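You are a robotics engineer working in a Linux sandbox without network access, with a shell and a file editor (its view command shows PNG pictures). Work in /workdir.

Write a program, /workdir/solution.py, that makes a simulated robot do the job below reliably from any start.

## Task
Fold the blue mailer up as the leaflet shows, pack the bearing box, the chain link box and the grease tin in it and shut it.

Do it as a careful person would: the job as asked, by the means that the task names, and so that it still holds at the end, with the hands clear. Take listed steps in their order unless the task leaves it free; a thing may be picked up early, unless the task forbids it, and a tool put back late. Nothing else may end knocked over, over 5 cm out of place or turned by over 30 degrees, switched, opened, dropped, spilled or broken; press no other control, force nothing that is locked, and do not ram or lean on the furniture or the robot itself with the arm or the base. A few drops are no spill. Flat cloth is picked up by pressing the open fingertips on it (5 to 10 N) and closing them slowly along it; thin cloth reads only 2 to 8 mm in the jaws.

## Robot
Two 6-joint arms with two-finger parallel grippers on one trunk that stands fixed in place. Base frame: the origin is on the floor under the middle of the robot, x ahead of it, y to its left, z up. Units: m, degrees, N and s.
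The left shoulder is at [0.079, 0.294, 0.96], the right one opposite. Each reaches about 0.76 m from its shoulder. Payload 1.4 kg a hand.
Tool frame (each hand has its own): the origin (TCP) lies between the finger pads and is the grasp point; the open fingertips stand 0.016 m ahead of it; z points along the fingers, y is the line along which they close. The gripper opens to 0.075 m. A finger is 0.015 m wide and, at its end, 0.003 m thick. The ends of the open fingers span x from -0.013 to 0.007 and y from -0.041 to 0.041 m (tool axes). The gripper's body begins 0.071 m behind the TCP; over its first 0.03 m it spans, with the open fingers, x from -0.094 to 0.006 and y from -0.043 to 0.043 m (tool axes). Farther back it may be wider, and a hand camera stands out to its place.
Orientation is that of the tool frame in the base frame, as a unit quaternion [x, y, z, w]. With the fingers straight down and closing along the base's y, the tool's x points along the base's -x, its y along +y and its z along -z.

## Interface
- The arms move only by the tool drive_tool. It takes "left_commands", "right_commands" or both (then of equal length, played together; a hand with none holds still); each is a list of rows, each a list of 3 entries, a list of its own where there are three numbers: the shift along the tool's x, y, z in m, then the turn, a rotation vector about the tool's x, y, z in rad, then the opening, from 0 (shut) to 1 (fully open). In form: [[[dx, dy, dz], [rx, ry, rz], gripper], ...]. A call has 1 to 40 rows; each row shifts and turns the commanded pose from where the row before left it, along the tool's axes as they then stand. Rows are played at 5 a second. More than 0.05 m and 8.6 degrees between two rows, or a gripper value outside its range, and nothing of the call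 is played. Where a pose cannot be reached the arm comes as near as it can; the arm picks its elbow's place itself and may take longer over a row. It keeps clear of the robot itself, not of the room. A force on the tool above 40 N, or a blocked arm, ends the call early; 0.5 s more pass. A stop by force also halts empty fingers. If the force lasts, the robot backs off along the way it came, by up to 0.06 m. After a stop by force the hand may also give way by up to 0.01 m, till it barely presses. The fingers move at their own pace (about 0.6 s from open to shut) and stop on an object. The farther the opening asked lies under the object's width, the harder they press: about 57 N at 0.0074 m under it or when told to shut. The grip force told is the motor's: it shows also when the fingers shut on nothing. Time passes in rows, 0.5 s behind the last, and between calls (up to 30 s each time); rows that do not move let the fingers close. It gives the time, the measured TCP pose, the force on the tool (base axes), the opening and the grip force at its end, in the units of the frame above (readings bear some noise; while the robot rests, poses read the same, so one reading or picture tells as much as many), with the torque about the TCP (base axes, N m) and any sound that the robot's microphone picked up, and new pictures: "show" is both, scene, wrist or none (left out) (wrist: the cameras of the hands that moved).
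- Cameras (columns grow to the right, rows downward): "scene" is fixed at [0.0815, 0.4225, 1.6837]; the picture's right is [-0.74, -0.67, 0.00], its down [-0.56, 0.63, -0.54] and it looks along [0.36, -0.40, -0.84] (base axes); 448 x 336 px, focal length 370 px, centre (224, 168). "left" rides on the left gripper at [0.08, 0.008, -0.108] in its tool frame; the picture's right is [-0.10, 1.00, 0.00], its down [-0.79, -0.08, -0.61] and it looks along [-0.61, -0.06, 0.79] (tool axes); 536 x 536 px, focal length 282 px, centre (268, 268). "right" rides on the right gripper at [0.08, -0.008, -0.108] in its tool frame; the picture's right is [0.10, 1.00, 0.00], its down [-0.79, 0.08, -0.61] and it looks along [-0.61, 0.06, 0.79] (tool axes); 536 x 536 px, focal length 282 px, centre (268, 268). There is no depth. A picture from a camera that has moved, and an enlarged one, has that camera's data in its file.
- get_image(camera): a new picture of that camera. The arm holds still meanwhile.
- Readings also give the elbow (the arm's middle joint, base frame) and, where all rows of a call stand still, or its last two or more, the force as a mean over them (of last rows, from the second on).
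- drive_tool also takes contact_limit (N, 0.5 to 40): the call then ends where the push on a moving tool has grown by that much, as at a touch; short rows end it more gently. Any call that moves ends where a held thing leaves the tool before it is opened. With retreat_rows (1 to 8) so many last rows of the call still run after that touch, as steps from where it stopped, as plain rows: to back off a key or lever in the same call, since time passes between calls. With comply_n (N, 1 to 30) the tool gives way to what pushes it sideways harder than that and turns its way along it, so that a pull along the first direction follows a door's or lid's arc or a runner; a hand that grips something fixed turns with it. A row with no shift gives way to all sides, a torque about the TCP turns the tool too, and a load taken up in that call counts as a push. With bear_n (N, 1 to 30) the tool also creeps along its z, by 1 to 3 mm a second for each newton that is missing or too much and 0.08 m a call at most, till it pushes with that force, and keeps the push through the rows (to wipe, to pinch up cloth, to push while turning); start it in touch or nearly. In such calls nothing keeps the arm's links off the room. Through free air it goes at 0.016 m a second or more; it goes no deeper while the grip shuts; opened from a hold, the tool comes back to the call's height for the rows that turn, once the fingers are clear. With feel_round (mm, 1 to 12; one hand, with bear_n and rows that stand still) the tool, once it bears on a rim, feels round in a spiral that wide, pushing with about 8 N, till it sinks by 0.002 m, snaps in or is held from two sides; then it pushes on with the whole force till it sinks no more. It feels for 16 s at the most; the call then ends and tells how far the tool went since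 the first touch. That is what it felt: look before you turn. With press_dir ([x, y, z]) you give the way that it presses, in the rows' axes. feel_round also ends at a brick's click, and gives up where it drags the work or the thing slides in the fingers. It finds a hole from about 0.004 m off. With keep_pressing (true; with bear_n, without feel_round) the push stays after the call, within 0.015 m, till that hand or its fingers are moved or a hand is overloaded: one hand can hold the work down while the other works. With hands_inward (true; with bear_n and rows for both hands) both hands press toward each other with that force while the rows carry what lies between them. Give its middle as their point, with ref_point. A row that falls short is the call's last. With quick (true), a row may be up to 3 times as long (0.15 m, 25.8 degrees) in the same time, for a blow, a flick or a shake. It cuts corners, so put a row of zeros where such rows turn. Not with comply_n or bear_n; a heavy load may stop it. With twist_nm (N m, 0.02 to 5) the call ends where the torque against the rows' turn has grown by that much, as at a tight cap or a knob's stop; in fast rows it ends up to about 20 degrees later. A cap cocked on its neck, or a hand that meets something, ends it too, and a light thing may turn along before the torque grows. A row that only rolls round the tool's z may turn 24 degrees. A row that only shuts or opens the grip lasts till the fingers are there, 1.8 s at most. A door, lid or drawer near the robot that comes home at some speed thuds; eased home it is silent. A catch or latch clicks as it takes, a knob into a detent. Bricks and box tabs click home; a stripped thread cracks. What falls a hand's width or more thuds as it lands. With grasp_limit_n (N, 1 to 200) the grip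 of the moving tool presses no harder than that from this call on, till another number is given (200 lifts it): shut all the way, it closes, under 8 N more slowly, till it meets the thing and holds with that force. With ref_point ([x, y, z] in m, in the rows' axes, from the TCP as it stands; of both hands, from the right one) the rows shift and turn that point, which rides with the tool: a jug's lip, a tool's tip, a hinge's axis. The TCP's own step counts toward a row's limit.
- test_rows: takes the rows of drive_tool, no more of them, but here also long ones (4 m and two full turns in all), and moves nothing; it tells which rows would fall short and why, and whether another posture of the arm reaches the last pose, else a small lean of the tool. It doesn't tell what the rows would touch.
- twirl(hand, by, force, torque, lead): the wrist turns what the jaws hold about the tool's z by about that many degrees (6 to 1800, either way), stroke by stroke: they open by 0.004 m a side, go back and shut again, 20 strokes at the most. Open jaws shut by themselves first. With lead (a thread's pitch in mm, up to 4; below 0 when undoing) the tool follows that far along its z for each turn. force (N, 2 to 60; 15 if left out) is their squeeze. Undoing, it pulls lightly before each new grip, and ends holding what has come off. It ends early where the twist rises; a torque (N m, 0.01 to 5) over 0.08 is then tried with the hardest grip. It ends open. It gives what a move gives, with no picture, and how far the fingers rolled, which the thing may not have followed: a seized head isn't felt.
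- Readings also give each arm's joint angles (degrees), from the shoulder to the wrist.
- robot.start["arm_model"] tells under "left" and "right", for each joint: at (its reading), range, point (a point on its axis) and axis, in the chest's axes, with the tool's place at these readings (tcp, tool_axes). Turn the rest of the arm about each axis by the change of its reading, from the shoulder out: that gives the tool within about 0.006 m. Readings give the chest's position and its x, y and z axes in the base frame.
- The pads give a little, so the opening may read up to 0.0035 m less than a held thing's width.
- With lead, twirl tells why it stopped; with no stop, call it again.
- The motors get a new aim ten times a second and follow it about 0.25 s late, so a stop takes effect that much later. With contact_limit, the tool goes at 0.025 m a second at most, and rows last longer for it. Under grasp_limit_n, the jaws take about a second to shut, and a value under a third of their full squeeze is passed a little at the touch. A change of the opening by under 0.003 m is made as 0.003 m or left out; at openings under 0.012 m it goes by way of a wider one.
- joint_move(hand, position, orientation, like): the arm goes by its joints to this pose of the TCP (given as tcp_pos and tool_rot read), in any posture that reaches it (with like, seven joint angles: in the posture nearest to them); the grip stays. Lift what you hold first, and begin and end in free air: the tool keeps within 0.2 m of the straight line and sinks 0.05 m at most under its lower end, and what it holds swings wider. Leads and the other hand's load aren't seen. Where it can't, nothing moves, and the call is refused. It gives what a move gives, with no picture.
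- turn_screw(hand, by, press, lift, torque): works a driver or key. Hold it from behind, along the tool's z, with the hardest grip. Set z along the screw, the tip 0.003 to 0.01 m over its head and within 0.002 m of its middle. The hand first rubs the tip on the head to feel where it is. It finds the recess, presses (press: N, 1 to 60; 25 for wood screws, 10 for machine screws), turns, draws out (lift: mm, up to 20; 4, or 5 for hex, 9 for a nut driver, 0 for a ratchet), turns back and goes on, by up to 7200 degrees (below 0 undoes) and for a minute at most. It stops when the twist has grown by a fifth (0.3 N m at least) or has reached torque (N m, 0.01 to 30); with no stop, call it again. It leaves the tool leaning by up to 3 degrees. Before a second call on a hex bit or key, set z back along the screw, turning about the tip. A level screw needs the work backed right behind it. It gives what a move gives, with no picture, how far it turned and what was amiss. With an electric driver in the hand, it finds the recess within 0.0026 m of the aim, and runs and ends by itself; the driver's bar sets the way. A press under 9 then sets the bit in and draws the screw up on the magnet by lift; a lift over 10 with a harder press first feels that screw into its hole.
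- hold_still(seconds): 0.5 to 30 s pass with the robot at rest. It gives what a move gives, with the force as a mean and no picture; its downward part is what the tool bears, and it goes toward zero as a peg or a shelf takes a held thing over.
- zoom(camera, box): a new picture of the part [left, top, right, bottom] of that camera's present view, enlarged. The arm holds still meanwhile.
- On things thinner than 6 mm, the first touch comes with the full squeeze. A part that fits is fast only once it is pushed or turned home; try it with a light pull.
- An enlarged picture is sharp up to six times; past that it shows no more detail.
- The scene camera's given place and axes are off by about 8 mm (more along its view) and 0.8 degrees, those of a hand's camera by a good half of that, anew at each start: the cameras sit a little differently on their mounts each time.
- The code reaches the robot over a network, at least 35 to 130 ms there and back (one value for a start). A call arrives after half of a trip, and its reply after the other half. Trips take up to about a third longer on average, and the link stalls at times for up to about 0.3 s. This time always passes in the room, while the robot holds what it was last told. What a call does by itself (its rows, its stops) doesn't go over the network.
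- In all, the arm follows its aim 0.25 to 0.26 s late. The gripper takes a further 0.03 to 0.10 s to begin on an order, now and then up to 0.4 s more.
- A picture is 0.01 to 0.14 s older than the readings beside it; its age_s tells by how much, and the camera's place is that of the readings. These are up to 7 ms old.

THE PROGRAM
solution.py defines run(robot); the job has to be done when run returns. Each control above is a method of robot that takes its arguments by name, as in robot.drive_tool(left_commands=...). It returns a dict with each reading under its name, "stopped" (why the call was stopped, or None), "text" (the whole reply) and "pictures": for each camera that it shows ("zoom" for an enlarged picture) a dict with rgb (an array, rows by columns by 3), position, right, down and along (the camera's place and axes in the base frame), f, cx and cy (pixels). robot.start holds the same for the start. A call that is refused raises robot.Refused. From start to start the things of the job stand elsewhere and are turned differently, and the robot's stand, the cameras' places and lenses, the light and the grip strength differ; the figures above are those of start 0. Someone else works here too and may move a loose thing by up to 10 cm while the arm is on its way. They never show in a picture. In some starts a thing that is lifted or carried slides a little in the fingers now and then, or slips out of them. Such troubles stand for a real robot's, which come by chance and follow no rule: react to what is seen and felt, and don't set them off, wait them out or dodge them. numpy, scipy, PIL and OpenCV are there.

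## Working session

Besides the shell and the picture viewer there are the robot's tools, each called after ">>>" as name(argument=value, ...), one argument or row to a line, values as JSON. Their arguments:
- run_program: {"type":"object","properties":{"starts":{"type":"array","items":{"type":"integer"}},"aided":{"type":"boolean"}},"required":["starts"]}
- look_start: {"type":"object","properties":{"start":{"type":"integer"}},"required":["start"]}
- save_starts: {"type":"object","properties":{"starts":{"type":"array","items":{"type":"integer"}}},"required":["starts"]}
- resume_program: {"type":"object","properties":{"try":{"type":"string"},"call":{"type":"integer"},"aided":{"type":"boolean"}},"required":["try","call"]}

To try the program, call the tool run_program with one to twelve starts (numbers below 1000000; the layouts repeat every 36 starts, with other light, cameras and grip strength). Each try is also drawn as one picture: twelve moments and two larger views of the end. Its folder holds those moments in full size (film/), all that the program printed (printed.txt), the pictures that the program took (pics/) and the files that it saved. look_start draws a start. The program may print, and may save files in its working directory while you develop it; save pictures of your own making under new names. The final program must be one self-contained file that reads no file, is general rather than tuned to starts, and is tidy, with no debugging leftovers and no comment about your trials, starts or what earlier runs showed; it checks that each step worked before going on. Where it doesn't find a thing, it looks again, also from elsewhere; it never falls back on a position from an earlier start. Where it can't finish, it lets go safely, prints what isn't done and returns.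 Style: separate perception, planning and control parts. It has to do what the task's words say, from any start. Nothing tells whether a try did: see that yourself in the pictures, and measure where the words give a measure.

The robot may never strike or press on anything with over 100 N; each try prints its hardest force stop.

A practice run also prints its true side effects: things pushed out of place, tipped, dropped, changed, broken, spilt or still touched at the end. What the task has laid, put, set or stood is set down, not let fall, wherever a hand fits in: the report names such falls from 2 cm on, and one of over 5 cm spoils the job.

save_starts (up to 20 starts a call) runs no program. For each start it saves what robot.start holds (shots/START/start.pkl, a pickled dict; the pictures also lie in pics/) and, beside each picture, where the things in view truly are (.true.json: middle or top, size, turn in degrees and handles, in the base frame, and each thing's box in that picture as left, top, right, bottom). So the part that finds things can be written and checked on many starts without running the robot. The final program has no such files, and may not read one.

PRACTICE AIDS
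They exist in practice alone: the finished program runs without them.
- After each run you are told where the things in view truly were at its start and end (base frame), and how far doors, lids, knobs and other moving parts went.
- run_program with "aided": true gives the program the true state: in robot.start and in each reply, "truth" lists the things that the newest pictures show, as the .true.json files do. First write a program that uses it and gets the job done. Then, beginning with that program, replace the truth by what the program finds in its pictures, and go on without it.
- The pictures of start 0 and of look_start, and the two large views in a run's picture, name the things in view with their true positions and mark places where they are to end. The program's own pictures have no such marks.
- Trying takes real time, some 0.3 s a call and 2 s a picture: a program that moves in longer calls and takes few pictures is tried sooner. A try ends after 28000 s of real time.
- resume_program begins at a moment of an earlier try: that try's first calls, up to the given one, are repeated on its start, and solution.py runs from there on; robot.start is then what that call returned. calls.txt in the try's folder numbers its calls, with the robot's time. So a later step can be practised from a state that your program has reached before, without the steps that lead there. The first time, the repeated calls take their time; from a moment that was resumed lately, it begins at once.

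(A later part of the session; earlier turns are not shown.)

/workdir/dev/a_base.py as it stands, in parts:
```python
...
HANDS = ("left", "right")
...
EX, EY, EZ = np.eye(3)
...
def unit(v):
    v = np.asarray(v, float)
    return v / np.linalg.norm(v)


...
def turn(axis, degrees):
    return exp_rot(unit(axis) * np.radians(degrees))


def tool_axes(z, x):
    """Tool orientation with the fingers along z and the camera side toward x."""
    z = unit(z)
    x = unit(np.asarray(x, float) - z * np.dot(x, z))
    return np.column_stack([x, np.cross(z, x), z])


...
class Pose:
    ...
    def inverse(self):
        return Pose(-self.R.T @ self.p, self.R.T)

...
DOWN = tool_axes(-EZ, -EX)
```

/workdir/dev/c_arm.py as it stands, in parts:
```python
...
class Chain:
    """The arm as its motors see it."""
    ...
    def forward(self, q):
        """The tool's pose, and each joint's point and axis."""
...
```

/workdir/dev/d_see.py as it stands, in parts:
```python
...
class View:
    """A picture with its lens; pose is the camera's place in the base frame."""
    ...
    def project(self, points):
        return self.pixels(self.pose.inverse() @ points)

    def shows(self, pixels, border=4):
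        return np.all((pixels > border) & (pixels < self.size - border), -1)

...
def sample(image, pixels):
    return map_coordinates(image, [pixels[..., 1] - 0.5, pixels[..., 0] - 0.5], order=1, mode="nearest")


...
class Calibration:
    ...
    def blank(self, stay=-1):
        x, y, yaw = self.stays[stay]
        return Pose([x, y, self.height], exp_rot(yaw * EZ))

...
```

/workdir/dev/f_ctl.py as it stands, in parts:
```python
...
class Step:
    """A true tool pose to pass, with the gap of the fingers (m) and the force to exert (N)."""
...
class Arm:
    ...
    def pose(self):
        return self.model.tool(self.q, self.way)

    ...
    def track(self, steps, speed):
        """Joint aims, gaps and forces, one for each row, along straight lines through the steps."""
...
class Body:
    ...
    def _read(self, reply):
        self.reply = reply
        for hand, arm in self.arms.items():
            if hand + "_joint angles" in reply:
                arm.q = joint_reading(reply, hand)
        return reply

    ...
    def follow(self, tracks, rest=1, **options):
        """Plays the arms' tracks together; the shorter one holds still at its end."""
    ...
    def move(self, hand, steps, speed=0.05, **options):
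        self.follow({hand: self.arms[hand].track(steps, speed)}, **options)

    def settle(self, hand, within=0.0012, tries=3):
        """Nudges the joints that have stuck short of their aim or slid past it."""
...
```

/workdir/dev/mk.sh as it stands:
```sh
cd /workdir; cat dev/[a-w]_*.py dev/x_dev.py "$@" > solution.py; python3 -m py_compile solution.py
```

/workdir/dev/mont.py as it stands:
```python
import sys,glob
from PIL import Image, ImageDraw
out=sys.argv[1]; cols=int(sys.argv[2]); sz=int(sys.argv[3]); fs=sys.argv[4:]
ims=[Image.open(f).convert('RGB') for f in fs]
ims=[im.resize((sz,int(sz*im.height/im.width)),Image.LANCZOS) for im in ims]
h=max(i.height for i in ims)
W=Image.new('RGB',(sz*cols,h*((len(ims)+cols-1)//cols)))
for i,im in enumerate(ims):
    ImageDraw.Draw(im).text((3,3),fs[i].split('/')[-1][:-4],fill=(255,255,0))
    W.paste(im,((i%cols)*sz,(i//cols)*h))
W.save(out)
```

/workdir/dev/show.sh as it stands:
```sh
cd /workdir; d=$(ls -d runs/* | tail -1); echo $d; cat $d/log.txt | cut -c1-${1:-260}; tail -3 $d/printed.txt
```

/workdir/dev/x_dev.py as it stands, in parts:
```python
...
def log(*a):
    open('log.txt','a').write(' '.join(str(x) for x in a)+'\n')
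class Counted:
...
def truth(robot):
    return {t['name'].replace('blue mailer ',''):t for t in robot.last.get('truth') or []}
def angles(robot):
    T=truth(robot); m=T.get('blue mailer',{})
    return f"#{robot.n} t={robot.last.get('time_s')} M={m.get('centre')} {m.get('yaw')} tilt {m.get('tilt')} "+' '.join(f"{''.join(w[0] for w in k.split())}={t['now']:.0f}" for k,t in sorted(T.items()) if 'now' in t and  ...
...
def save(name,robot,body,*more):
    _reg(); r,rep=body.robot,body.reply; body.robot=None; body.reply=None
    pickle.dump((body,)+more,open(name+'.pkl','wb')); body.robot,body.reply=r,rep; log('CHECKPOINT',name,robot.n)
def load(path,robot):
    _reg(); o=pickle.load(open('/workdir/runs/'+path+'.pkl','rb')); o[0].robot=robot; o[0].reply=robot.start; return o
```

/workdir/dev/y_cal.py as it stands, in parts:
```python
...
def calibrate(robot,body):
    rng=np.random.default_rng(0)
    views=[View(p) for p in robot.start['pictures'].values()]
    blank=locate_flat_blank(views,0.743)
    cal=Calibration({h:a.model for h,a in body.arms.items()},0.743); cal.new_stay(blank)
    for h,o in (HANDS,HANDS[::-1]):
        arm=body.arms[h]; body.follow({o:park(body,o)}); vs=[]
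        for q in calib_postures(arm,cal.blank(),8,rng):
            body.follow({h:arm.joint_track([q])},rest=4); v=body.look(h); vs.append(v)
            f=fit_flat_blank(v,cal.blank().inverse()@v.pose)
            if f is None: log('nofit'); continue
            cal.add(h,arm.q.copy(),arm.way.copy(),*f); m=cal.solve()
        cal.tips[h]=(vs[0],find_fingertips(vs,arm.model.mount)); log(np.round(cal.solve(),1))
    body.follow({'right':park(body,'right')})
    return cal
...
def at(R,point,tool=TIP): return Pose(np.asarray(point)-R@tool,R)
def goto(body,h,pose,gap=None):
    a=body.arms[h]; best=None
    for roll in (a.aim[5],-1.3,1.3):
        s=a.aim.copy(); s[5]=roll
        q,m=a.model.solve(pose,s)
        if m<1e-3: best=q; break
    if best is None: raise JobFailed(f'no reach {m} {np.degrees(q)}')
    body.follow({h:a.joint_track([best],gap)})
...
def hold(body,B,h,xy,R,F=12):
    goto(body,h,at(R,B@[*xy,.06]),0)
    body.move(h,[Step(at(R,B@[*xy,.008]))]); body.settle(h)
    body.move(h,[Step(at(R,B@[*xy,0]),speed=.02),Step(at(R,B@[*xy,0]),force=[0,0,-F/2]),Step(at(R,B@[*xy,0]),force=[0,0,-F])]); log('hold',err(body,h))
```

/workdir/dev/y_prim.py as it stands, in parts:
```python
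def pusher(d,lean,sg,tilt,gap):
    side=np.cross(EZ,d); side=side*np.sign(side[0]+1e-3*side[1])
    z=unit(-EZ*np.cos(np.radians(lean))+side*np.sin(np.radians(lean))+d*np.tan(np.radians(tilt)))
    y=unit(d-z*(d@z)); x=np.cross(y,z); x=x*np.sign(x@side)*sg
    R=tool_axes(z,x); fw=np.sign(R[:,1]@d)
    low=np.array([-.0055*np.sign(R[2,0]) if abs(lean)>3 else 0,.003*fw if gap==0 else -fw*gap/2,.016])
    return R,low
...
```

```bash
cd /workdir; sh dev/show.sh
```

```text
runs/018_start22
hold right err [-5.8 -4.3 -2.6] dq [ 0.1 -0.   0.3  1.2 -0.6 -0.2] F [-2.5, -0.3, 19.4]
wing
down r 60.2 a -1.0 z -1.0 [-1.4, 1.1, 4.9]  0 
edge r 51.2 a -2.0 z -1.8 [-2.0, 2.8, -0.5]  0 
lift r 50.5 a 8.5 z 7.4 [-0.2, 4.1, -2.3]  0 bw=2 llw=6
lift r 52.9 a 19.8 z 17.9 [2.1, 3.5, -2.9]  0 bw=4 llw=10 l=2
lift r 34.9 a 41.7 z 23.2 [0.5, -0.5, -1.5]  0 
free r 62.1 a 3.4 z 3.7 [0.3, -0.1, 2.1]  0 
behind r 31.8 a 83.9 z 31.6 [-4.8, 0.7, 1.1]  0 
over r 39.7 a 136.7 z 27.3 [-2.2, 0.6, 0.6]  0 
back r 48.6 a 42.9 z 33.1 [3.9, -0.3, -0.5]  0 
over r 34.9 a 164.5 z 9.3 [-3.4, 0.6, 1.0]  0 
back r 48.8 a 45.6 z 34.9 [3.2, -0.4, -0.1]  0 
over r 36.9 a 177.0 z 2.0 [-1.8, 0.2, 5.1]  0 
back r 48.0 a 43.9 z 33.3 [3.2, -1.1, -0.9]  0 
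clear r 82.3 a 48.8 z 62.0 [-0.4, -0.2, -2.2]  0 
front ear
down r 60.7 a -0.8 z -0.9 [-0.1, 0.1, 6.0]  0 
edge r 50.3 a -0.5 z -0.4 [-1.1, 1.9, -2.0]  0 
lift r 42.8 a 18.2 z 13.4 [-0.8, 1.0, -1.4]  0 
lift r 41.5 a 35.1 z 23.9 [-0.6, -0.4, -2.2]  0 
lift r 43.2 a 52.4 z 34.3 [0.2, 0.8, -1.9]  0 
free r 59.7 a 2.2 z 2.3 [-0.3, 0.5, 1.2]  0 
behind r 35.9 a 85.6 z 35.8 [-1.5, 1.9, 1.7]  0 
over r 40.1 a 134.1 z 28.8 [-2.4, 0.7, 1.1]  0 
back r 47.9 a 46.2 z 34.5 [0.3, -0.8, 0.4]  0 
over r 37.8 a 156.3 z 15.2 [0.2, 1.2, 1.2]  0 
back r 46.9 a 43.8 z 32.5 [1.6, -1.1, -1.0]  0 
over r 33.7 a 176.5 z 2.1 [-0.4, 2.1, 6.9]  0 
back r 47.5 a 44.5 z 33.2 [1.1, -0.7, -0.1]  0 
clear r 82.2 a 49.9 z 62.9 [-0.2, 0.1, -1.7]  0 
CHECKPOINT c1 80
```

```bash
cd /workdir; cat > dev/e11.py <<'EOF'
def run(robot):
    robot=Counted(robot,35); body,cal=load('010_start22/c0',robot); B=cal.blank()
    hold(body,B,'right',(0,-.04),turn(EZ,50)@turn(EY,-25)@DOWN,18)
    h='left'; arm=body.arms[h]; L=.0525
    for name,x in (('left front ear',-.083),('left back ear',.083)):
      H=B@[x,.0899,-.0015]; d=-B.R[:,1]
      for gap,tilt,F,amax in ((.06,5,5,8),(.06,5,9,8),(0,4,5,8),(0,-10,7,8),(.06,5,7,40) if x<0 else (0,-10,7,40)):
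        R,low=pusher(d,0,-1,tilt,gap)
        def P(a,r,up=0): a=np.radians(a); return H-d*r*np.cos(a)+EZ*(r*np.sin(a)+up)
        def ax(a,f): a=np.radians(a); return f*(d*np.cos(a)-EZ*np.sin(a))
        out=[]
        def rep(s):
            p=arm.pose()@low-H; t=np.radians(truth(robot)[name]['now']); u=np.array([-p@d,p[2]])
            out.append('%s th%.1f ax%.1f tg%.1f F%.1f|'%(s,np.degrees(t),1e3*(u@[np.cos(t),np.sin(t)]-L),1e3*u@[-np.sin(t),np.cos(t)],-np.dot(body.reply[h+'_force'],ax(np.degrees(t),1))))
        goto(body,h,at(R,P(0,L+.004,.03),low),gap)
        if (gap,F)==(.06,5): robot.get_image(camera=h)
        body.move(h,[Step(at(R,P(0,L+.003,.005),low))]); body.settle(h)
        body.move(h,[Step(at(R,P(0,L+.003,-.0035),low),speed=.015)]); rep('dn')
        body.move(h,[Step(at(R,P(0,L-.002,-.0035),low),force=ax(0,F),speed=.01),Step(at(R,P(0,L-.002,-.002),low),force=ax(0,F),speed=.003)]); rep('ed')
        for a0 in range(0,amax,8):
            body.move(h,[Step(at(R,P(a,L-.002,-.0015),low),force=ax(a,F),speed=.02) for a in range(a0+2,a0+9,2)]); rep('up')
        body._read(robot.hold_still(seconds=6)); rep('hold')
        body.move(h,[Step(at(R,P(amax,L+.02),low))]); rep('off')
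        log(name,gap,tilt,F,' '.join(out))
    save('c1',robot,body,cal)
EOF
sh dev/mk.sh dev/y_cal.py dev/y_prim.py dev/e11.py
```

```text
(no output)
```

>>> resume_program(
  try="010_start22",
  call=35,
  aided=true,
)

```text
start 22: the program ran to its end; ended at 276 s after 106 calls; force stops 0; side effects: spares mailer is still touched; picture: runs/019_start22/film.png
truly, at the start (base frame, m): blue mailer middle [0.364, 0.139, 0.741], turned -87.0 degrees; bearing box middle [0.376, -0.298, 0.752], turned -177.0 degrees; blue mailer inside top [0.368, 0.14, 0.743], turned -87.0 degrees; chain link box middle [0.377, -0.224, 0.752], turned 176.0 degrees; grease tin middle [0.378, -0.152, 0.753], turned 180.0 degrees; blue mailer right front ear middle [0.283, 0.021, 0.741], turned to -0.0 degrees (shut 90.0, open 0.0); blue mailer front wall middle [0.277, 0.135, 0.741], turned to 0.0 degrees (shut 90.0, open 0.0); blue mailer right outer wall middle [0.37, 0.015, 0.741], turned to -0.0 degrees (shut 90.0, open 0.0); blue mailer right wall top middle [0.372, -0.02, 0.741], turned to 0.0 degrees (shut 90.0, open 0.0); blue mailer right back ear middle [0.456, 0.029, 0.741], turned to 0.0 degrees (shut 90.0, open 0.0); blue mailer back wall middle [0.452, 0.143, 0.741], turned to -0.0 degrees (shut 90.0, open 0.0); blue mailer right inner wall middle [0.373, -0.054, 0.741], turned to 0.0 degrees (shut 90.0, open 0.0); blue mailer left front ear middle [0.272, 0.25, 0.741], turned to -0.0 degrees (shut 90.0, open 0.0); blue mailer left outer wall middle [0.358, 0.264, 0.741], turned to -0.0 degrees (shut 90.0, open 0.0); spares tray middle [0.377, -0.224, 0.745], turned 180.0 degrees; blue mailer left back ear middle [0.445, 0.258, 0.741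], turned to 0.0 degrees (shut 90.0, open 0.0)
truly, at the end (base frame, m): blue mailer middle [0.367, 0.132, 0.741], turned -88.0 degrees; bearing box middle [0.376, -0.298, 0.752], turned -177.0 degrees; blue mailer inside top [0.371, 0.132, 0.743], turned -88.0 degrees; chain link box middle [0.377, -0.224, 0.752], turned 176.0 degrees; grease tin middle [0.378, -0.152, 0.753], turned 180.0 degrees; blue mailer left back ear middle [0.449, 0.25, 0.747], turned to 11.7 degrees (shut 90.0, open 0.0); blue mailer right outer wall middle [0.371, 0.007, 0.742], turned to 0.0 degrees (shut 90.0, open 0.0); blue mailer front wall middle [0.279, 0.129, 0.742], turned to 0.1 degrees (shut 90.0, open 0.0); blue mailer left wall top middle [0.361, 0.292, 0.742], turned to -0.0 degrees (shut 90.0, open 0.0); blue mailer left outer wall middle [0.362, 0.257, 0.742], turned to 0.0 degrees (shut 90.0, open 0.0); blue mailer back wall middle [0.455, 0.136, 0.742], turned to 0.0 degrees (shut 90.0, open 0.0); blue mailer left inner wall middle [0.359, 0.326, 0.742], turned to -0.0 degrees (shut 90.0, open 0.0); blue mailer right front ear middle [0.284, 0.014, 0.742], turned to 0.0 degrees (shut 90.0, open 0.0); blue mailer right wall top middle [0.372, -0.027, 0.742], turned to -0.0 degrees (shut 90.0, open 0.0); blue mailer right back ear middle [0.457, 0.021, 0.742], turned to 0.0 degrees (shut 90.0, open 0.0); blue mailer left lid wing middle [0.537, 0.244, 0.742], turned to 0.0 degrees (shut 90.0, open 0.0)
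truly, parts that move: blue mailer right front ear turns from 90 (shut) to 0 (open) degrees: -0 at the start, -0 to -0 on the way, 0 at the end; blue mailer front wall turns from 90 (shut) to 0 (open) degrees: 0 at the start, 0 to 0.1 on the way, 0.1 at the end; blue mailer right outer wall turns from 90 (shut) to 0 (open) degrees: -0 at the start, -0 to 0.1 on the way, 0 at the end; blue mailer right wall top turns from 90 (shut) to 0 (open) degrees: 0 at the start, 0 to 0 on the way, -0 at the end; blue mailer right back ear turns from 90 (shut) to 0 (open) degrees: 0 at the start, 0 to 0 on the way, 0 at the end; blue mailer back wall turns from 90 (shut) to 0 (open) degrees: -0 at the start, -0 to -0 on the way, 0 at the end; blue mailer right inner wall turns from 90 (shut) to 0 (open) degrees: 0 at the start, 0 to 0 on the way, -0 at the end; blue mailer left front ear turns from 90 (shut) to 0 (open) degrees: -0 at the start, -0 to 36.4 on the way, 16.8 at the end
```

```bash
cd /workdir; sh dev/show.sh 500
```

```text
runs/019_start22
hold right err [-5.7 -2.7 -3.1] dq [ 0.2  0.2  0.1  1.  -0.6 -0.2] F [-0.5, 0.3, 20.8]
left front ear 0.06 5 5 dn th-0.0 ax2.2 tg-0.9 F0.2| ed th0.0 ax-2.2 tg-1.4 F5.4| up th7.2 ax-2.4 tg-1.2 F5.4| hold th8.1 ax-2.7 tg-1.1 F5.9| off th-0.0 ax13.8 tg11.9 F-0.9|
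left front ear 0.06 5 9 dn th-0.0 ax3.3 tg-0.8 F-1.4| ed th0.0 ax-3.4 tg-1.3 F7.9| up th8.5 ax-6.7 tg-0.4 F6.5| hold th9.1 ax-7.1 tg-0.2 F6.7| off th-0.0 ax16.2 tg9.3 F-0.4|
left front ear 0 4 5 dn th-0.0 ax3.0 tg-1.0 F-0.8| ed th0.0 ax-7.1 tg-0.5 F4.1| up th8.8 ax-7.5 tg0.3 F4.2| hold th9.3 ax-7.5 tg0.3 F4.7| off th-0.0 ax16.8 tg11.4 F-0.3|
left front ear 0 -10 7 dn th-0.0 ax4.5 tg-1.4 F-0.4| ed th0.4 ax-7.5 tg-1.9 F6.0| up th7.8 ax-7.7 tg-0.8 F5.5| hold th8.6 ax-7.9 tg-0.9 F6.8| off th-0.0 ax15.9 tg11.5 F-1.8|
left front ear 0.06 5 7 dn th-0.0 ax3.2 tg-1.0 F-0.1| ed th0.0 ax-7.6 tg-1.1 F5.2| up th6.9 ax-7.5 tg-0.3 F4.2| up th14.3 ax-7.4 tg0.5 F4.6| up th20.3 ax-8.2 tg1.6 F4.4| up th27.3 ax-7.4 tg2.3 F4.4| up th35.6 ax-6.8 tg3.4 F3.6| hold th36.4 ax-6.9 tg3.4 F2.0| off th16.8 ax13.0 tg29.5 F-0.3|
left back ear 0.06 5 5 dn th0.0 ax4.0 tg-1.1 F-1.4| ed th0.1 ax-5.5 tg-1.6 F4.5| up th4.7 ax-5.6 tg-1.0 F4.0| hold th5.9 ax-5.6 tg-0.9 F5.0| off th0.5 ax17.2 tg9.9 F-0.6|
left back ear 0.06 5 9 dn th0.5 ax2.9 tg-1.4 F0.5| ed th0.5 ax-6.7 tg-2.0 F7.2| up th1.9 ax-9.2 tg-2.0 F7.0| hold th3.0 ax-10.1 tg-1.5 F7.2| off th0.8 ax15.3 tg5.1 F-0.7|
left back ear 0 4 5 dn th0.8 ax4.0 tg-2.0 F1.0| ed th0.6 ax-9.3 tg-2.0 F4.7| up th4.2 ax-9.4 tg-0.8 F3.2| hold th5.5 ax-10.1 tg-1.0 F3.6| off th0.7 ax14.9 tg7.0 F-0.8|
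left back ear 0 -10 7 dn th0.7 ax3.6 tg-1.9 F0.7| ed th3.2 ax-10.2 tg-2.8 F6.1| up th6.7 ax-10.3 tg-1.8 F5.5| hold th7.7 ax-10.9 tg-1.8 F6.5| off th0.1 ax15.9 tg9.3 F0.1|
left back ear 0 -10 7 dn th0.1 ax3.0 tg-1.9 F0.2| ed th0.4 ax-10.2 tg-2.7 F6.5| up th4.9 ax-10.9 tg-1.3 F6.6| up th12.0 ax-11.3 tg-0.4 F5.2| up th15.5 ax-11.3 tg0.8 F5.8| up th21.1 ax-11.4 tg1.7 F5.5| up th27.3 ax-11.0 tg2.8 F5.3| hold th29.0 ax-11.0 tg2.9 F5.1| off th11.7 ax9.4 tg33.8 F-0.7|
CHECKPOINT c1 141
```

```bash
cd /workdir; cat > dev/y_prim.py <<'EOF'
def pusher(d,lean,sg,tilt,gap):
    side=np.cross(EZ,d); side=side*np.sign(side[0]+1e-3*side[1])
    z=unit(-EZ*np.cos(np.radians(lean))+side*np.sin(np.radians(lean))+d*np.tan(np.radians(tilt)))
    y=unit(d-z*(d@z)); x=np.cross(y,z); x=x*np.sign(x@side)*sg
    R=tool_axes(z,x); fw=np.sign(R[:,1]@d)
    low=np.array([-.0055*np.sign(R[2,0]) if abs(lean)>3 else 0,.003*fw if gap==0 else -fw*gap/2,.016])
    return R,low
def other(h): return HANDS[1-HANDS.index(h)]
def mv(body,h,steps,speed=.04,rest=1):
    tr=body.arms[h].track(steps,speed); o=body.arms[other(h)]
    body.follow({h:tr,o.hand:[(o.aim,o.gap,np.r_[-.8*f[:2],o.force[2]]) for _,_,f in tr]},rest=rest)
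def crease(robot,body,h,B,hinge,d,L,lean=0,sg=-1,top=178,F=6,first=48,tilt=-4,stops=(),gap=0):
    arm=body.arms[h]; H=B@[*hinge,-.0015]; d=B.R@np.r_[d,0]
    R,low=pusher(d,lean,sg,tilt,gap)
    def P(a,r,up=0): a=np.radians(a); return H-d*r*np.cos(a)+EZ*(r*np.sin(a)+up)
    def ax(a,f): a=np.radians(a); return f*(d*np.cos(a)-EZ*np.sin(a))
    def rep(s):
        p=arm.pose()@low-H; log(s,'r %.1f a %.1f z %.1f'%(1e3*np.hypot(p@d,p[2]),np.degrees(np.arctan2(p[2],-p@d)),p[2]*1e3),body.reply[h+'_force'],angles(robot).split('M=')[1])
    goto(body,h,at(R,P(0,L+.004,.04),low),gap)
    robot.get_image(camera=h)
    body.move(h,[Step(at(R,P(0,L+.004,.005),low))]); body.settle(h)
    body.move(h,[Step(at(R,P(0,L+.004,-.0035),low),speed=.015)])
    mv(body,h,[Step(at(R,P(0,L-.002,-.0035),low),force=ax(0,F),speed=.01),Step(at(R,P(0,L-.002,-.002),low),force=ax(0,F),speed=.003)]); rep('edge')
    mv(body,h,[Step(at(R,P(a,L-.002,-.0015),low),force=ax(a,F)) for a in range(3,first+1,3)]); rep('lift')
    mv(body,h,[Step(at(R,P(first,L+.004),low)),Step(at(R,P(first-10,L+.012),low)),Step(at(R,P(20,L+.012),low)),Step(at(R,P(0,L+.005,.004),low))]); rep('free')
    if top<=first: return
    mv(body,h,[Step(at(R,P(a,L,-.012),low),force=ax(a,2)) for a in range(18,91,9)]); rep('behind')
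    for t in (*stops,top):
        mv(body,h,[Step(at(R,P(a,L-.014),low),force=ax(a-90,a/70)) for a in np.linspace(95,t,9)]); rep('over')
        mv(body,h,[Step(at(R,P(a,L-.014),low)) for a in np.linspace(t,90,6)]+[Step(at(R,P(45,L-.004),low))]); rep('back')
    body.move(h,[Step(at(R,P(50,L+.03),low))])
EOF
cat > dev/e10.py <<'EOF'
def run(robot):
    robot=Counted(robot,35); body,cal=load('010_start22/c0',robot); B=cal.blank()
    hold(body,B,'right',(0,-.04),turn(EZ,50)@turn(EY,-25)@DOWN,16)
    log('wing'); crease(robot,body,'left',B,(.186,.0816),(0,-1),.0543,lean=25,stops=(130,155))
    log('front ear'); crease(robot,body,'left',B,(-.083,.0899),(0,-1),.0525,lean=0,stops=(130,155))
    log('inner'); crease(robot,body,'left',B,(0,.160),(0,-1),.0638,lean=0,stops=(130,155),first=60)
    robot.get_image(camera='left')
    save('c1',robot,body,cal)
EOF
sh dev/mk.sh dev/y_cal.py dev/y_prim.py dev/e10.py
```

```text
(no output)
```

>>> resume_program(
  try="010_start22",
  call=35,
  aided=true,
)

```text
start 22: the program crashed; ended at 165 s after 37 calls; force stops 0; side effects: spares mailer is still touched; spares mailer left front ear is still touched; picture: runs/020_start22/film.png
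truly, at the start (base frame, m): blue mailer middle [0.364, 0.139, 0.741], turned -87.0 degrees; bearing box middle [0.376, -0.298, 0.752], turned -177.0 degrees; blue mailer inside top [0.368, 0.14, 0.743], turned -87.0 degrees; chain link box middle [0.377, -0.224, 0.752], turned 176.0 degrees; grease tin middle [0.378, -0.152, 0.753], turned 180.0 degrees; blue mailer right front ear middle [0.283, 0.021, 0.741], turned to -0.0 degrees (shut 90.0, open 0.0); blue mailer front wall middle [0.277, 0.135, 0.741], turned to 0.0 degrees (shut 90.0, open 0.0); blue mailer right outer wall middle [0.37, 0.015, 0.741], turned to -0.0 degrees (shut 90.0, open 0.0); blue mailer right wall top middle [0.372, -0.02, 0.741], turned to 0.0 degrees (shut 90.0, open 0.0); blue mailer right back ear middle [0.456, 0.029, 0.741], turned to 0.0 degrees (shut 90.0, open 0.0); blue mailer back wall middle [0.452, 0.143, 0.741], turned to -0.0 degrees (shut 90.0, open 0.0); blue mailer right inner wall middle [0.373, -0.054, 0.741], turned to 0.0 degrees (shut 90.0, open 0.0); blue mailer left front ear middle [0.272, 0.25, 0.741], turned to -0.0 degrees (shut 90.0, open 0.0); blue mailer left outer wall middle [0.358, 0.264, 0.741], turned to -0.0 degrees (shut 90.0, open 0.0); spares tray middle [0.377, -0.224, 0.745], turned 180.0 degrees; blue mailer left back ear middle [0.445, 0.258, 0.741], turned to 0.0 degrees (shut 90.0, open 0.0)
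truly, at the end (base frame, m): blue mailer middle [0.366, 0.139, 0.741], turned -89.0 degrees; bearing box middle [0.376, -0.298, 0.752], turned -177.0 degrees; blue mailer inside top [0.37, 0.139, 0.743], turned -89.0 degrees; chain link box middle [0.377, -0.224, 0.752], turned 176.0 degrees; grease tin middle [0.378, -0.152, 0.753], turned 180.0 degrees; blue mailer left front ear middle [0.277, 0.203, 0.751], turned to 157.1 degrees (shut 90.0, open 0.0); blue mailer front wall middle [0.278, 0.137, 0.742], turned to 0.0 degrees (shut 90.0, open 0.0); blue mailer right outer wall middle [0.369, 0.014, 0.742], turned to 0.0 degrees (shut 90.0, open 0.0); blue mailer left outer wall middle [0.362, 0.264, 0.741], turned to 0.0 degrees (shut 90.0, open 0.0); blue mailer back wall middle [0.454, 0.141, 0.741], turned to 0.0 degrees (shut 90.0, open 0.0); blue mailer right front ear middle [0.282, 0.022, 0.742], turned to 0.0 degrees (shut 90.0, open 0.0); blue mailer right wall top middle [0.37, -0.021, 0.742], turned to -0.0 degrees (shut 90.0, open 0.0); blue mailer right back ear middle [0.455, 0.026, 0.742], turned to 0.0 degrees (shut 90.0, open 0.0); blue mailer left wall top middle [0.361, 0.299, 0.742], turned to 0.0 degrees (shut 90.0, open 0.0); blue mailer right inner wall middle [0.371, -0.055, 0.742], turned to -0.0 degrees (shut 90.0, open 0.0); blue mailer left inner wall middle [0.36, 0.333, 0.742], turned to -0.0 degrees (shut 90.0, open 0.0)
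truly, parts that move: blue mailer right front ear turns from 90 (shut) to 0 (open) degrees: -0 at the start, -0 to -0 on the way, 0 at the end; blue mailer front wall turns from 90 (shut) to 0 (open) degrees: 0 at the start, 0 to 0.1 on the way, 0 at the end; blue mailer right outer wall turns from 90 (shut) to 0 (open) degrees: -0 at the start, -0 to -0 on the way, 0 at the end; blue mailer right wall top turns from 90 (shut) to 0 (open) degrees: 0 at the start, 0 to 0 on the way, -0 at the end; blue mailer right back ear turns from 90 (shut) to 0 (open) degrees: 0 at the start, 0 to 0 on the way, 0 at the end; blue mailer back wall turns from 90 (shut) to 0 (open) degrees: -0 at the start, -0 to 0.1 on the way, 0 at the end; blue mailer right inner wall turns from 90 (shut) to 0 (open) degrees: 0 at the start, 0 to 0 on the way, -0 at the end; blue mailer left front ear turns from 90 (shut) to 0 (open) degrees: -0 at the start, -0 to 157.1 on the way, 157.1 at the end
Traceback (most recent call last):
  File "solution.py", line 842, in run
    log('front ear'); crease(robot,body,'left',B,(-.083,.0899),(0,-1),.0525,lean=0,stops=(130,155))
                      ~~~~~~^^^^^^^^^^^^^^^^^^^^^^^^^^^^^^^^^^^^^^^^^^^^^^^^^^^^^^^^^^^^^^^^^^^^^^^
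  File "solution.py", line 835, in crease
    mv(body,h,[Step(at(R,P(a,L-.014),low),force=ax(a-90,a/70)) for a in np.linspace(95,t,9)]); rep('over')
    ~~^^^^^^^^^^^^^^^^^^^^^^^^^^^^^^^^^^^^^^^^^^^^^^^^^^^^^^^^^^^^^^^^^^^^^^^^^^^^^^^^^^^^^^^
  File "solution.py", line 817, in mv
    body.follow({h:tr,o.hand:[(o.aim,o.gap,np.r_[-.8*f[:2],o.force[2]]) for _,_,f in tr]},rest=rest)
    ~~~~~~~~~~~^^^^^^^^^^^^^^^^^^^^^^^^^^^^^^^^^^^^^^^^^^^^^^^^^^^^^^^^^^^^^^^^^^^^^^^^^^^^^^^^^^^^^
  File "solution.py", line 699, in follow
    self._play(rows, **options)
    ~~~~~~~~~~^^^^^^^^^^^^^^^^^
  File "solution.py", line 683, in _play
    raise JobFailed(reply["stopped"] or [l for l in reply["text"].split("\n") if "out of reach" in l][0])
<run_path>.JobFailed: left hand out of reach, approached as far as the arm can: row 13 (row 13: the arm would meet the other arm; short by 0.008 m and 1.0 degrees)
```

```bash
cd /workdir; sh dev/show.sh 500
```

```text
runs/020_start22
hold right err [-6.5 -3.8 -2.6] dq [ 0.2 -0.   0.3  1.2 -0.6 -0.2] F [-2.5, -0.3, 19.4]
wing
edge r 45.7 a 0.1 z 0.1 [-0.6, 3.7, -1.7] [0.365, 0.139, 0.741] -88.0 tilt 0 llw=2
lift r 23.0 a 53.5 z 18.5 [-1.5, 0.3, -1.4] [0.365, 0.139, 0.741] -89.0 tilt 0 
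free r 58.0 a 3.7 z 3.8 [0.3, 0.1, 0.7] [0.365, 0.139, 0.741] -89.0 tilt 0 
behind r 29.8 a 83.7 z 29.6 [-4.3, 1.2, 0.4] [0.365, 0.139, 0.741] -89.0 tilt 0 
over r 41.9 a 141.4 z 26.2 [-3.5, 1.2, 0.8] [0.365, 0.139, 0.741] -89.0 tilt 0 
back r 47.6 a 43.8 z 33.0 [3.6, -0.4, -0.4] [0.365, 0.139, 0.741] -89.0 tilt 0 
over r 39.2 a 169.0 z 7.5 [-3.8, 2.0, 0.3] [0.365, 0.139, 0.741] -89.0 tilt 0 
back r 47.6 a 45.5 z 33.9 [3.1, -1.4, -0.8] [0.365, 0.139, 0.741] -89.0 tilt 0 
over r 37.2 a 178.2 z 1.2 [-2.4, -0.6, 5.5] [0.365, 0.139, 0.741] -89.0 tilt 0 
back r 45.9 a 43.4 z 31.5 [3.9, -0.8, -0.5] [0.365, 0.139, 0.741] -89.0 tilt 0 
front ear
edge r 50.8 a -1.8 z -1.6 [-0.7, 7.3, -2.2] [0.365, 0.139, 0.741] -89.0 tilt 0 
lift r 50.5 a 44.8 z 35.6 [-1.8, 5.2, 0.7] [0.365, 0.139, 0.741] -89.0 tilt 0 lfe=45
free r 57.7 a 3.4 z 3.4 [0.7, 0.8, 1.9] [0.365, 0.139, 0.741] -89.0 tilt 0 lfe=18
behind r 38.1 a 81.4 z 37.6 [-2.4, 1.9, 1.6] [0.366, 0.139, 0.741] -89.0 tilt 0 lfe=89
over r 37.7 a 123.7 z 31.4 [-2.0, 4.3, 2.1] [0.366, 0.139, 0.741] -89.0 tilt 0 lfe=125
back r 47.9 a 46.6 z 34.8 [1.9, 0.4, -1.1] [0.366, 0.139, 0.741] -89.0 tilt 0 lfe=64
over r 38.3 a 144.2 z 22.4 [-1.7, 5.8, 2.7] [0.366, 0.139, 0.741] -89.0 tilt 0 lfe=146
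back r 48.2 a 48.2 z 35.9 [0.5, -1.4, -0.3] [0.366, 0.139, 0.741] -89.0 tilt 0 lfe=76
  File "solution.py", line 683, in _play
    raise JobFailed(reply["stopped"] or [l for l in reply["text"].split("\n") if "out of reach" in l][0])
<run_path>.JobFailed: left hand out of reach, approached as far as the arm can: row 13 (row 13: the arm would meet the other arm; short by 0.008 m and 1.0 degrees)
```

```bash
cd /workdir; mkdir -p tmp; cat > dev/lib.sh <<'EOF'
cd /workdir; cat dev/[a-w]_*.py > tmp/lib.py
EOF
sh dev/lib.sh; cat > tmp/top.py <<'EOF'
import sys,pickle,json,glob; sys.path.insert(0,'/workdir/tmp')
from lib import *
tiles=[]
for s in range(36):
    st=pickle.load(open(f'/workdir/shots/{s}/start.pkl','rb'))
    cell=.005; xs=np.arange(1.05,-.05,-cell); ys=np.arange(.85,-.55,-cell)
    g=np.stack(np.meshgrid(xs,ys,[.74],indexing='ij'),-1)[:,:,0]
    im=np.zeros(g.shape[:2]+(3,),'u1')
    for c in ('right','left','scene'):
        v=View(st['pictures'][c]); px=v.project(g); ok=v.shows(px,1)&((v.pose.inverse()@g)[...,2]>.03)
        col=np.stack([sample(v.rgb[...,k].astype('f4'),px) for k in range(3)],-1)
        dark=col.max(-1)<45
        ok&=~(dark&(im.max(-1)>0)); im[ok]=col[ok]
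    for x in (.2,.4,.6,.8): cv2.line(im,(0,int((1.05-x)/cell)),(8,int((1.05-x)/cell)),(255,255,0))
    cv2.drawMarker(im,(int((.85-.1)/cell),int((1.05-.4)/cell)),(255,0,0),markerSize=8)
    cv2.putText(im,str(s),(12,16),0,.6,(255,255,255),2); tiles.append(im)
M=np.vstack([np.hstack(tiles[r*6:r*6+6]) for r in range(6)]); cv2.imwrite('/workdir/tmp/top.png',M[...,::-1]); print(M.shape)
EOF
python3 tmp/top.py
```

```text
(1320, 1680, 3)
```

View /workdir/tmp/top.png

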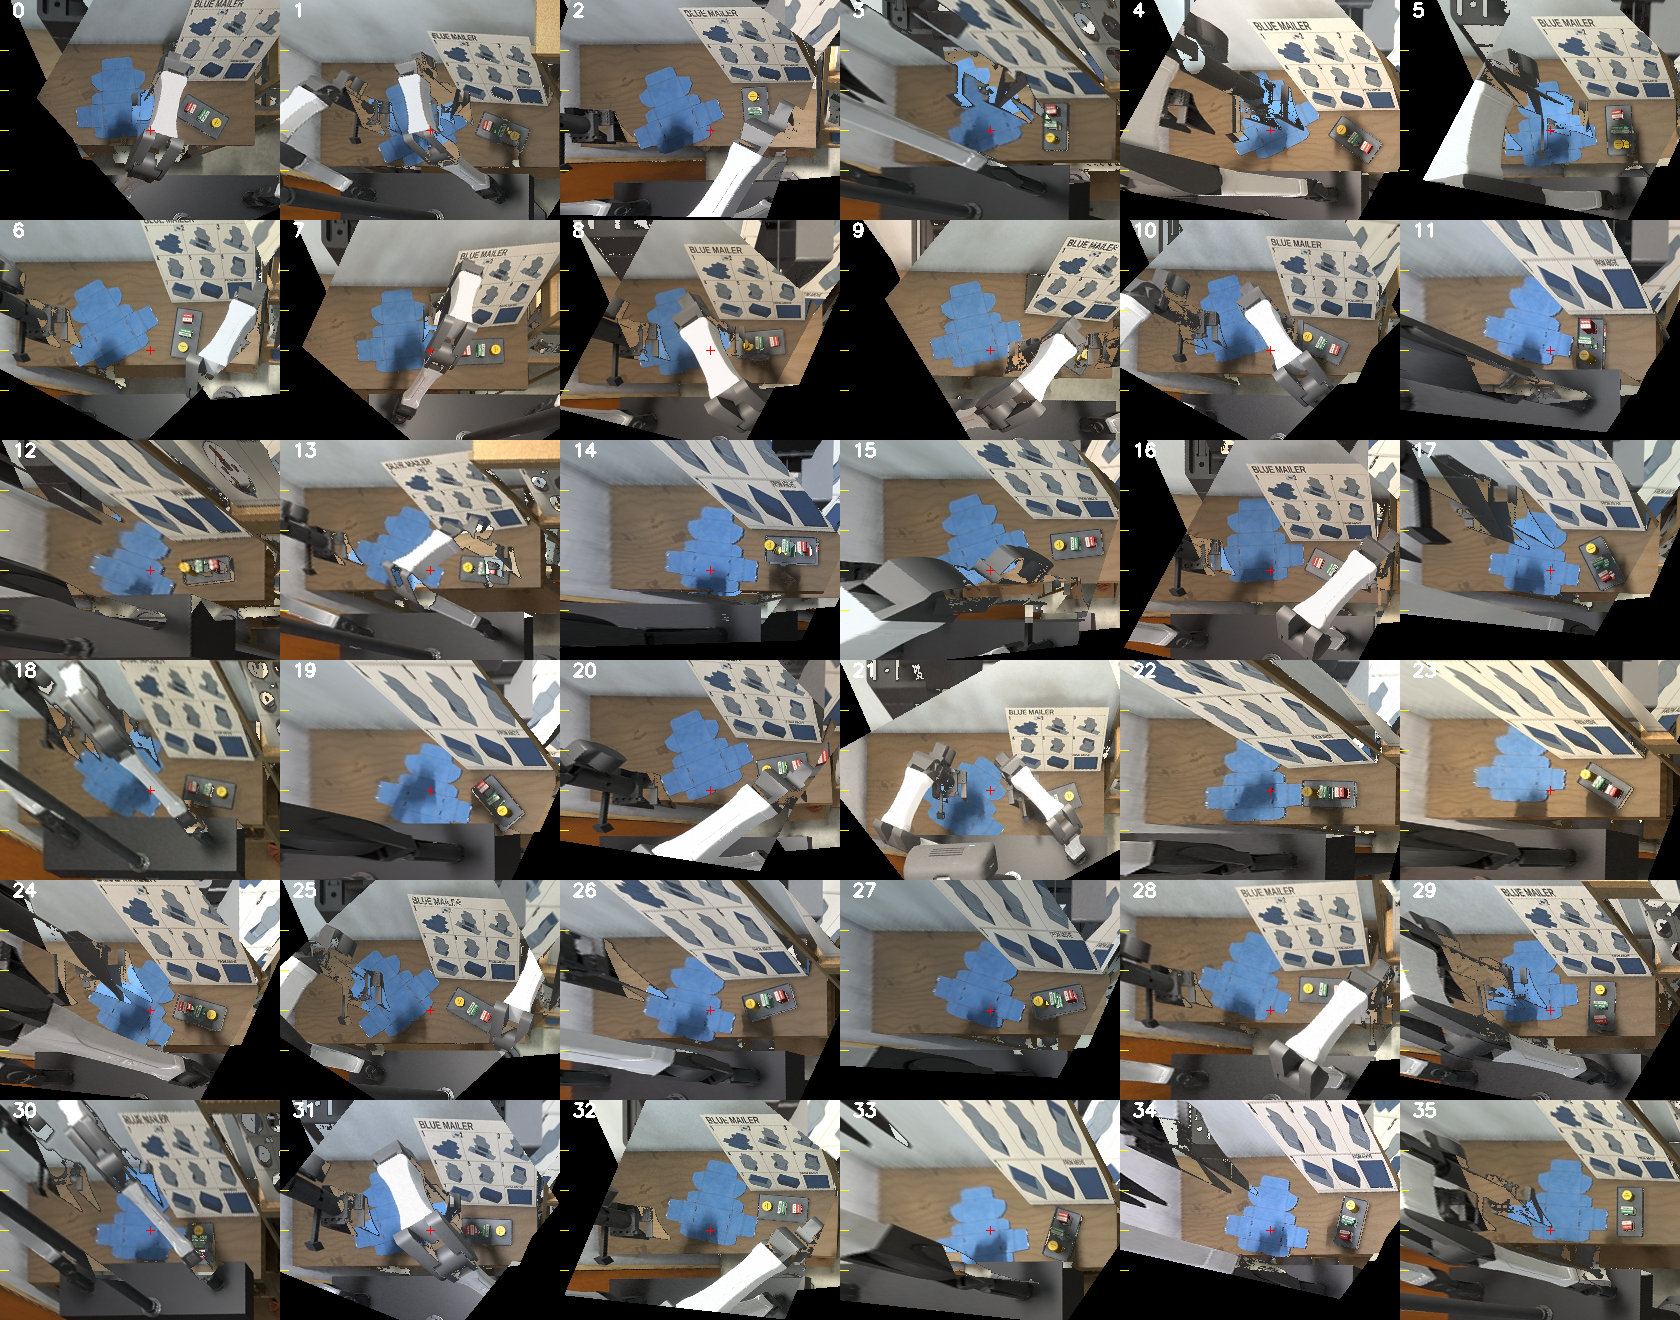

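```bash
cd /workdir; cat > tmp/ext.py <<'EOF'
import json,glob,numpy as np
names=set()
for s in range(36):
    T={}
    for f in glob.glob(f'/workdir/shots/{s}/pics/*.true.json'):
        for t in json.load(open(f))['things']: T[t['name']]=t
    names|=set(T)
    def cs(t):
        a=np.radians(t['yaw']); R=np.array([[np.cos(a),-np.sin(a)],[np.sin(a),np.cos(a)]])
        c=np.array([[i*t['size'][0]/2,j*t['size'][1]/2] for i in(1,-1) for j in (1,-1)])@R.T+t['centre'][:2]; return np.round(c[np.argsort(-c[:,1])[:2]],2).tolist()
    lf=[t for k,t in T.items() if 'leaflet' in k or 'instr' in k]
    m=T['blue mailer']
    print(s,m['centre'][:2],m['yaw']+90,'tray',cs(T['spares tray']) if 'spares tray' in T else None,'leaf',(cs(lf[0]),lf[0]['yaw']) if lf else None)
print([n for n in names if 'mailer' not in n or 'leaf' in n])
EOF
python3 tmp/ext.py
```

```text
0 [0.488, 0.246] 5.0 tray None leaf None
1 [0.384, 0.147] 26.0 tray [[0.39, -0.11], [0.51, -0.16]] leaf None
2 [0.441, 0.263] 21.0 tray None leaf None
3 [0.465, 0.179] 19.0 tray None leaf None
4 [0.403, 0.069] 25.0 tray [[0.36, -0.2], [0.47, -0.27]] leaf None
5 [0.345, 0.087] 7.0 tray [[0.51, -0.18], [0.26, -0.2]] leaf None
6 [0.473, 0.274] 28.0 tray None leaf None
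7 [0.441, 0.249] 6.0 tray None leaf None
8 [0.409, 0.237] 14.0 tray [[0.48, -0.01], [0.35, -0.02]] leaf ([[0.55, 0.06], [0.74, 0.05]], -91.0)
9 [0.46, 0.157] 14.0 tray [[0.42, -0.16], [0.53, -0.23]] leaf None
10 [0.481, 0.265] 18.0 tray [[0.42, -0.01], [0.54, -0.06]] leaf None
11 [0.444, 0.207] -14.0 tray [[0.28, -0.05], [0.53, -0.06]] leaf None
12 [0.412, 0.268] -20.0 tray [[0.48, -0.02], [0.35, -0.03]] leaf None
13 [0.456, 0.28] -20.0 tray None leaf None
14 [0.395, 0.088] -6.0 tray [[0.41, -0.19], [0.54, -0.19]] leaf None
15 [0.479, 0.129] 19.0 tray None leaf None
16 [0.449, 0.155] 4.0 tray None leaf None
17 [0.39, 0.183] -7.0 tray [[0.5, -0.04], [0.28, -0.15]] leaf None
18 [0.422, 0.224] -33.0 tray [[0.34, -0.09], [0.47, -0.12]] leaf None
19 [0.333, 0.105] -14.0 tray None leaf None
20 [0.495, 0.094] 24.0 tray None leaf None
21 [0.303, 0.277] -33.0 tray [[0.37, -0.05], [0.25, -0.09]] leaf None
22 [0.364, 0.139] 3.0 tray [[0.31, -0.1], [0.44, -0.1]] leaf None
23 [0.478, 0.273] -2.0 tray [[0.45, -0.03], [0.56, -0.1]] leaf ([[0.58, 0.06], [0.77, 0.06]], -90.0)
24 [0.378, 0.203] -31.0 tray [[0.36, -0.01], [0.49, -0.04]] leaf None
25 [0.427, 0.276] 38.0 tray None leaf None
26 [0.395, 0.21] -13.0 tray [[0.48, -0.06], [0.35, -0.1]] leaf None
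27 [0.453, 0.166] -17.0 tray [[0.48, -0.1], [0.35, -0.12]] leaf None
28 [0.485, 0.222] -17.0 tray None leaf None
29 [0.475, 0.181] 4.0 tray [[0.31, -0.1], [0.56, -0.11]] leaf None
30 [0.404, 0.174] -4.0 tray [[0.46, -0.07], [0.21, -0.08]] leaf ([[0.49, -0.01], [0.69, -0.01]], -90.0)
31 [0.421, 0.239] 15.0 tray [[0.33, -0.06], [0.46, -0.06]] leaf ([[0.53, -0.01], [0.72, -0.02]], -92.0)
32 [0.458, 0.088] -13.0 tray None leaf None
33 [0.35, 0.132] 7.0 tray [[0.29, -0.17], [0.53, -0.25]] leaf None
34 [0.401, 0.174] -11.0 tray [[0.33, -0.19], [0.58, -0.25]] leaf None
35 [0.461, 0.076] -4.0 tray [[0.36, -0.2], [0.61, -0.2]] leaf None
['spares tray', 'mailer leaflet', 'chain link box', 'grease tin', 'bearing box']
```

View /workdir/runs/020_start22/film.png

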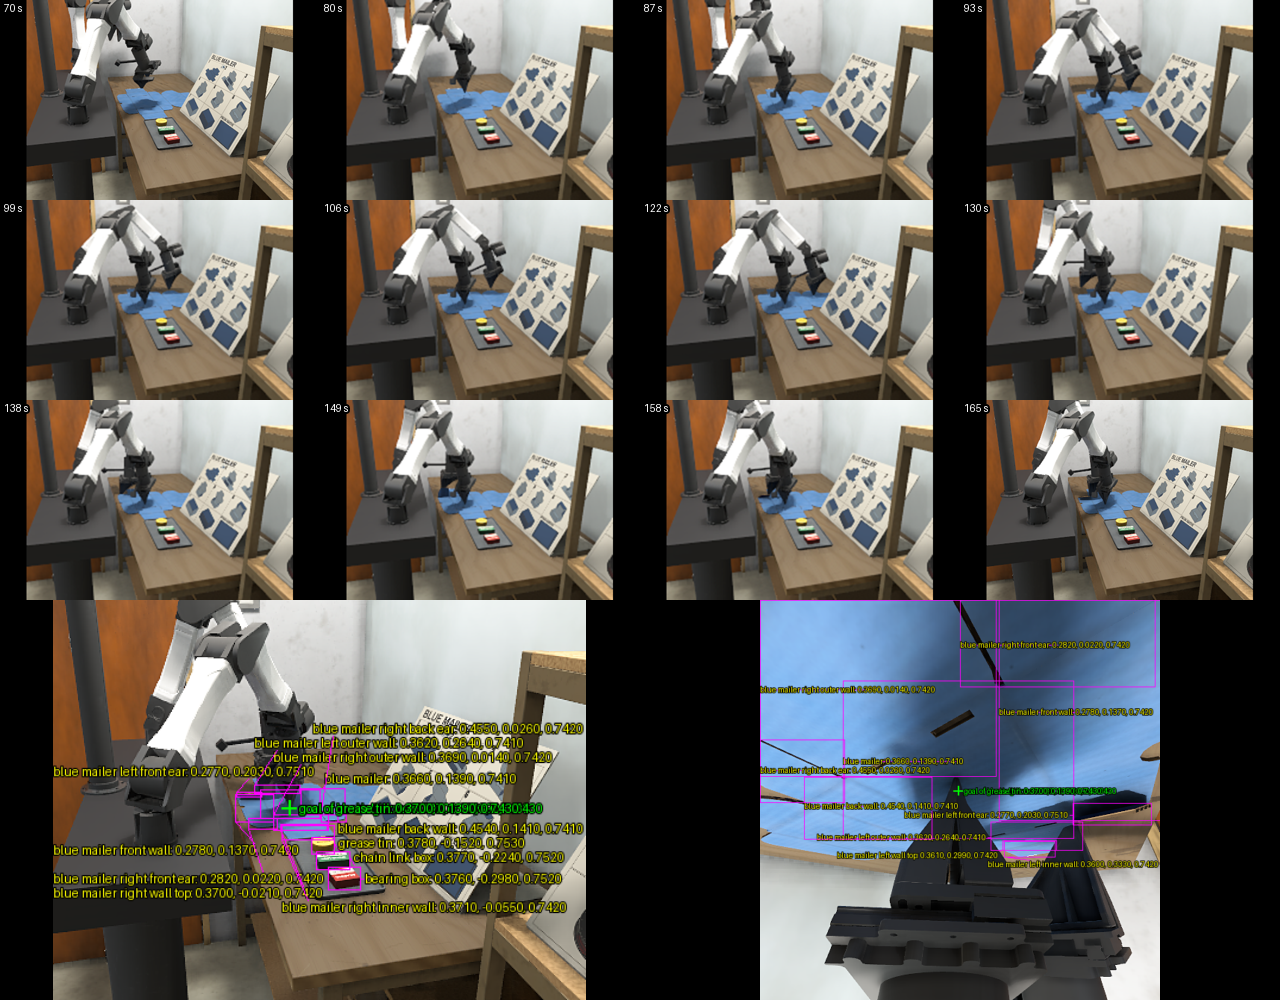

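```bash
cd /workdir; cat > tmp/t.py <<'EOF'
import sys,pickle; sys.path.insert(0,'/workdir/tmp')
from lib import *
np.set_printoptions(precision=3,suppress=True)
st=pickle.load(open('/workdir/shots/22/start.pkl','rb'))
for h in HANDS:
    c=Chain(st,h); print(np.degrees(c.limits).T); 
    p,pts,ax=c.forward(np.radians([0,0,90,90,90,0])); print(p.p,p.R[:,0],p.R[:,2]); print(np.c_[pts,ax,p.inverse()@pts])
EOF
python3 tmp/t.py; ls runs/020_start22 runs/020_start22/film
```

```text
[[-148.  -88.   20.  -88.    2. -118.]
 [ 173.  118.  175.   88.  178.  118.]]
[0.281 0.3   1.044] [-1. -0.  0.] [-0. -0. -1.]
[[ 0.06   0.3    0.919  0.     0.    -1.     0.221  0.     0.125]
 [ 0.08   0.3    0.96   0.     1.     0.     0.201 -0.     0.084]
 [ 0.08   0.3    1.224  0.     1.     0.     0.201 -0.    -0.18 ]
 [ 0.325  0.3    1.284  0.     1.    -0.    -0.044 -0.    -0.24 ]
 [ 0.365  0.3    1.21   1.    -0.    -0.    -0.084 -0.    -0.166]
 [ 0.325  0.3    1.175  0.     0.     1.    -0.044  0.    -0.131]]
[[-148.  -88.   20.  -88.    2. -118.]
 [ 173.  118.  175.   88.  178.  118.]]
[ 0.281 -0.3    1.044] [-1. -0.  0.] [-0. -0. -1.]
[[ 0.06  -0.3    0.919  0.     0.     1.     0.221  0.     0.125]
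 [ 0.08  -0.3    0.96  -0.     1.     0.     0.201  0.     0.084]
 [ 0.08  -0.3    1.224 -0.     1.    -0.     0.201  0.    -0.18 ]
 [ 0.325 -0.3    1.284 -0.     1.     0.    -0.044  0.    -0.24 ]
 [ 0.364 -0.3    1.21  -1.    -0.     0.    -0.083  0.    -0.166]
 [ 0.325 -0.3    1.175 -0.    -0.    -1.    -0.044  0.    -0.131]]
runs/020_start22:
calls.txt
film
film.png
log.txt
pics
printed.txt
solution.py

runs/020_start22/film:
00_70s.png
01_80s.png
02_87s.png
03_93s.png
04_99s.png
05_106s.png
06_122s.png
07_130s.png
08_138s.png
09_149s.png
10_158s.png
11_165s.png
```

```bash
cd /workdir; ls runs/020_start22/pics runs/015_start22/pics runs/016_start22/pics | grep png; python3 dev/mont.py tmp/m.png 2 536 $(ls runs/015_start22/pics/*left.png | tail -1) runs/020_start22/film/09_149s.png
```

```text
077_left.png
084_left.png
085_left.png
111_left.png
057_left.png
078_left.png
```

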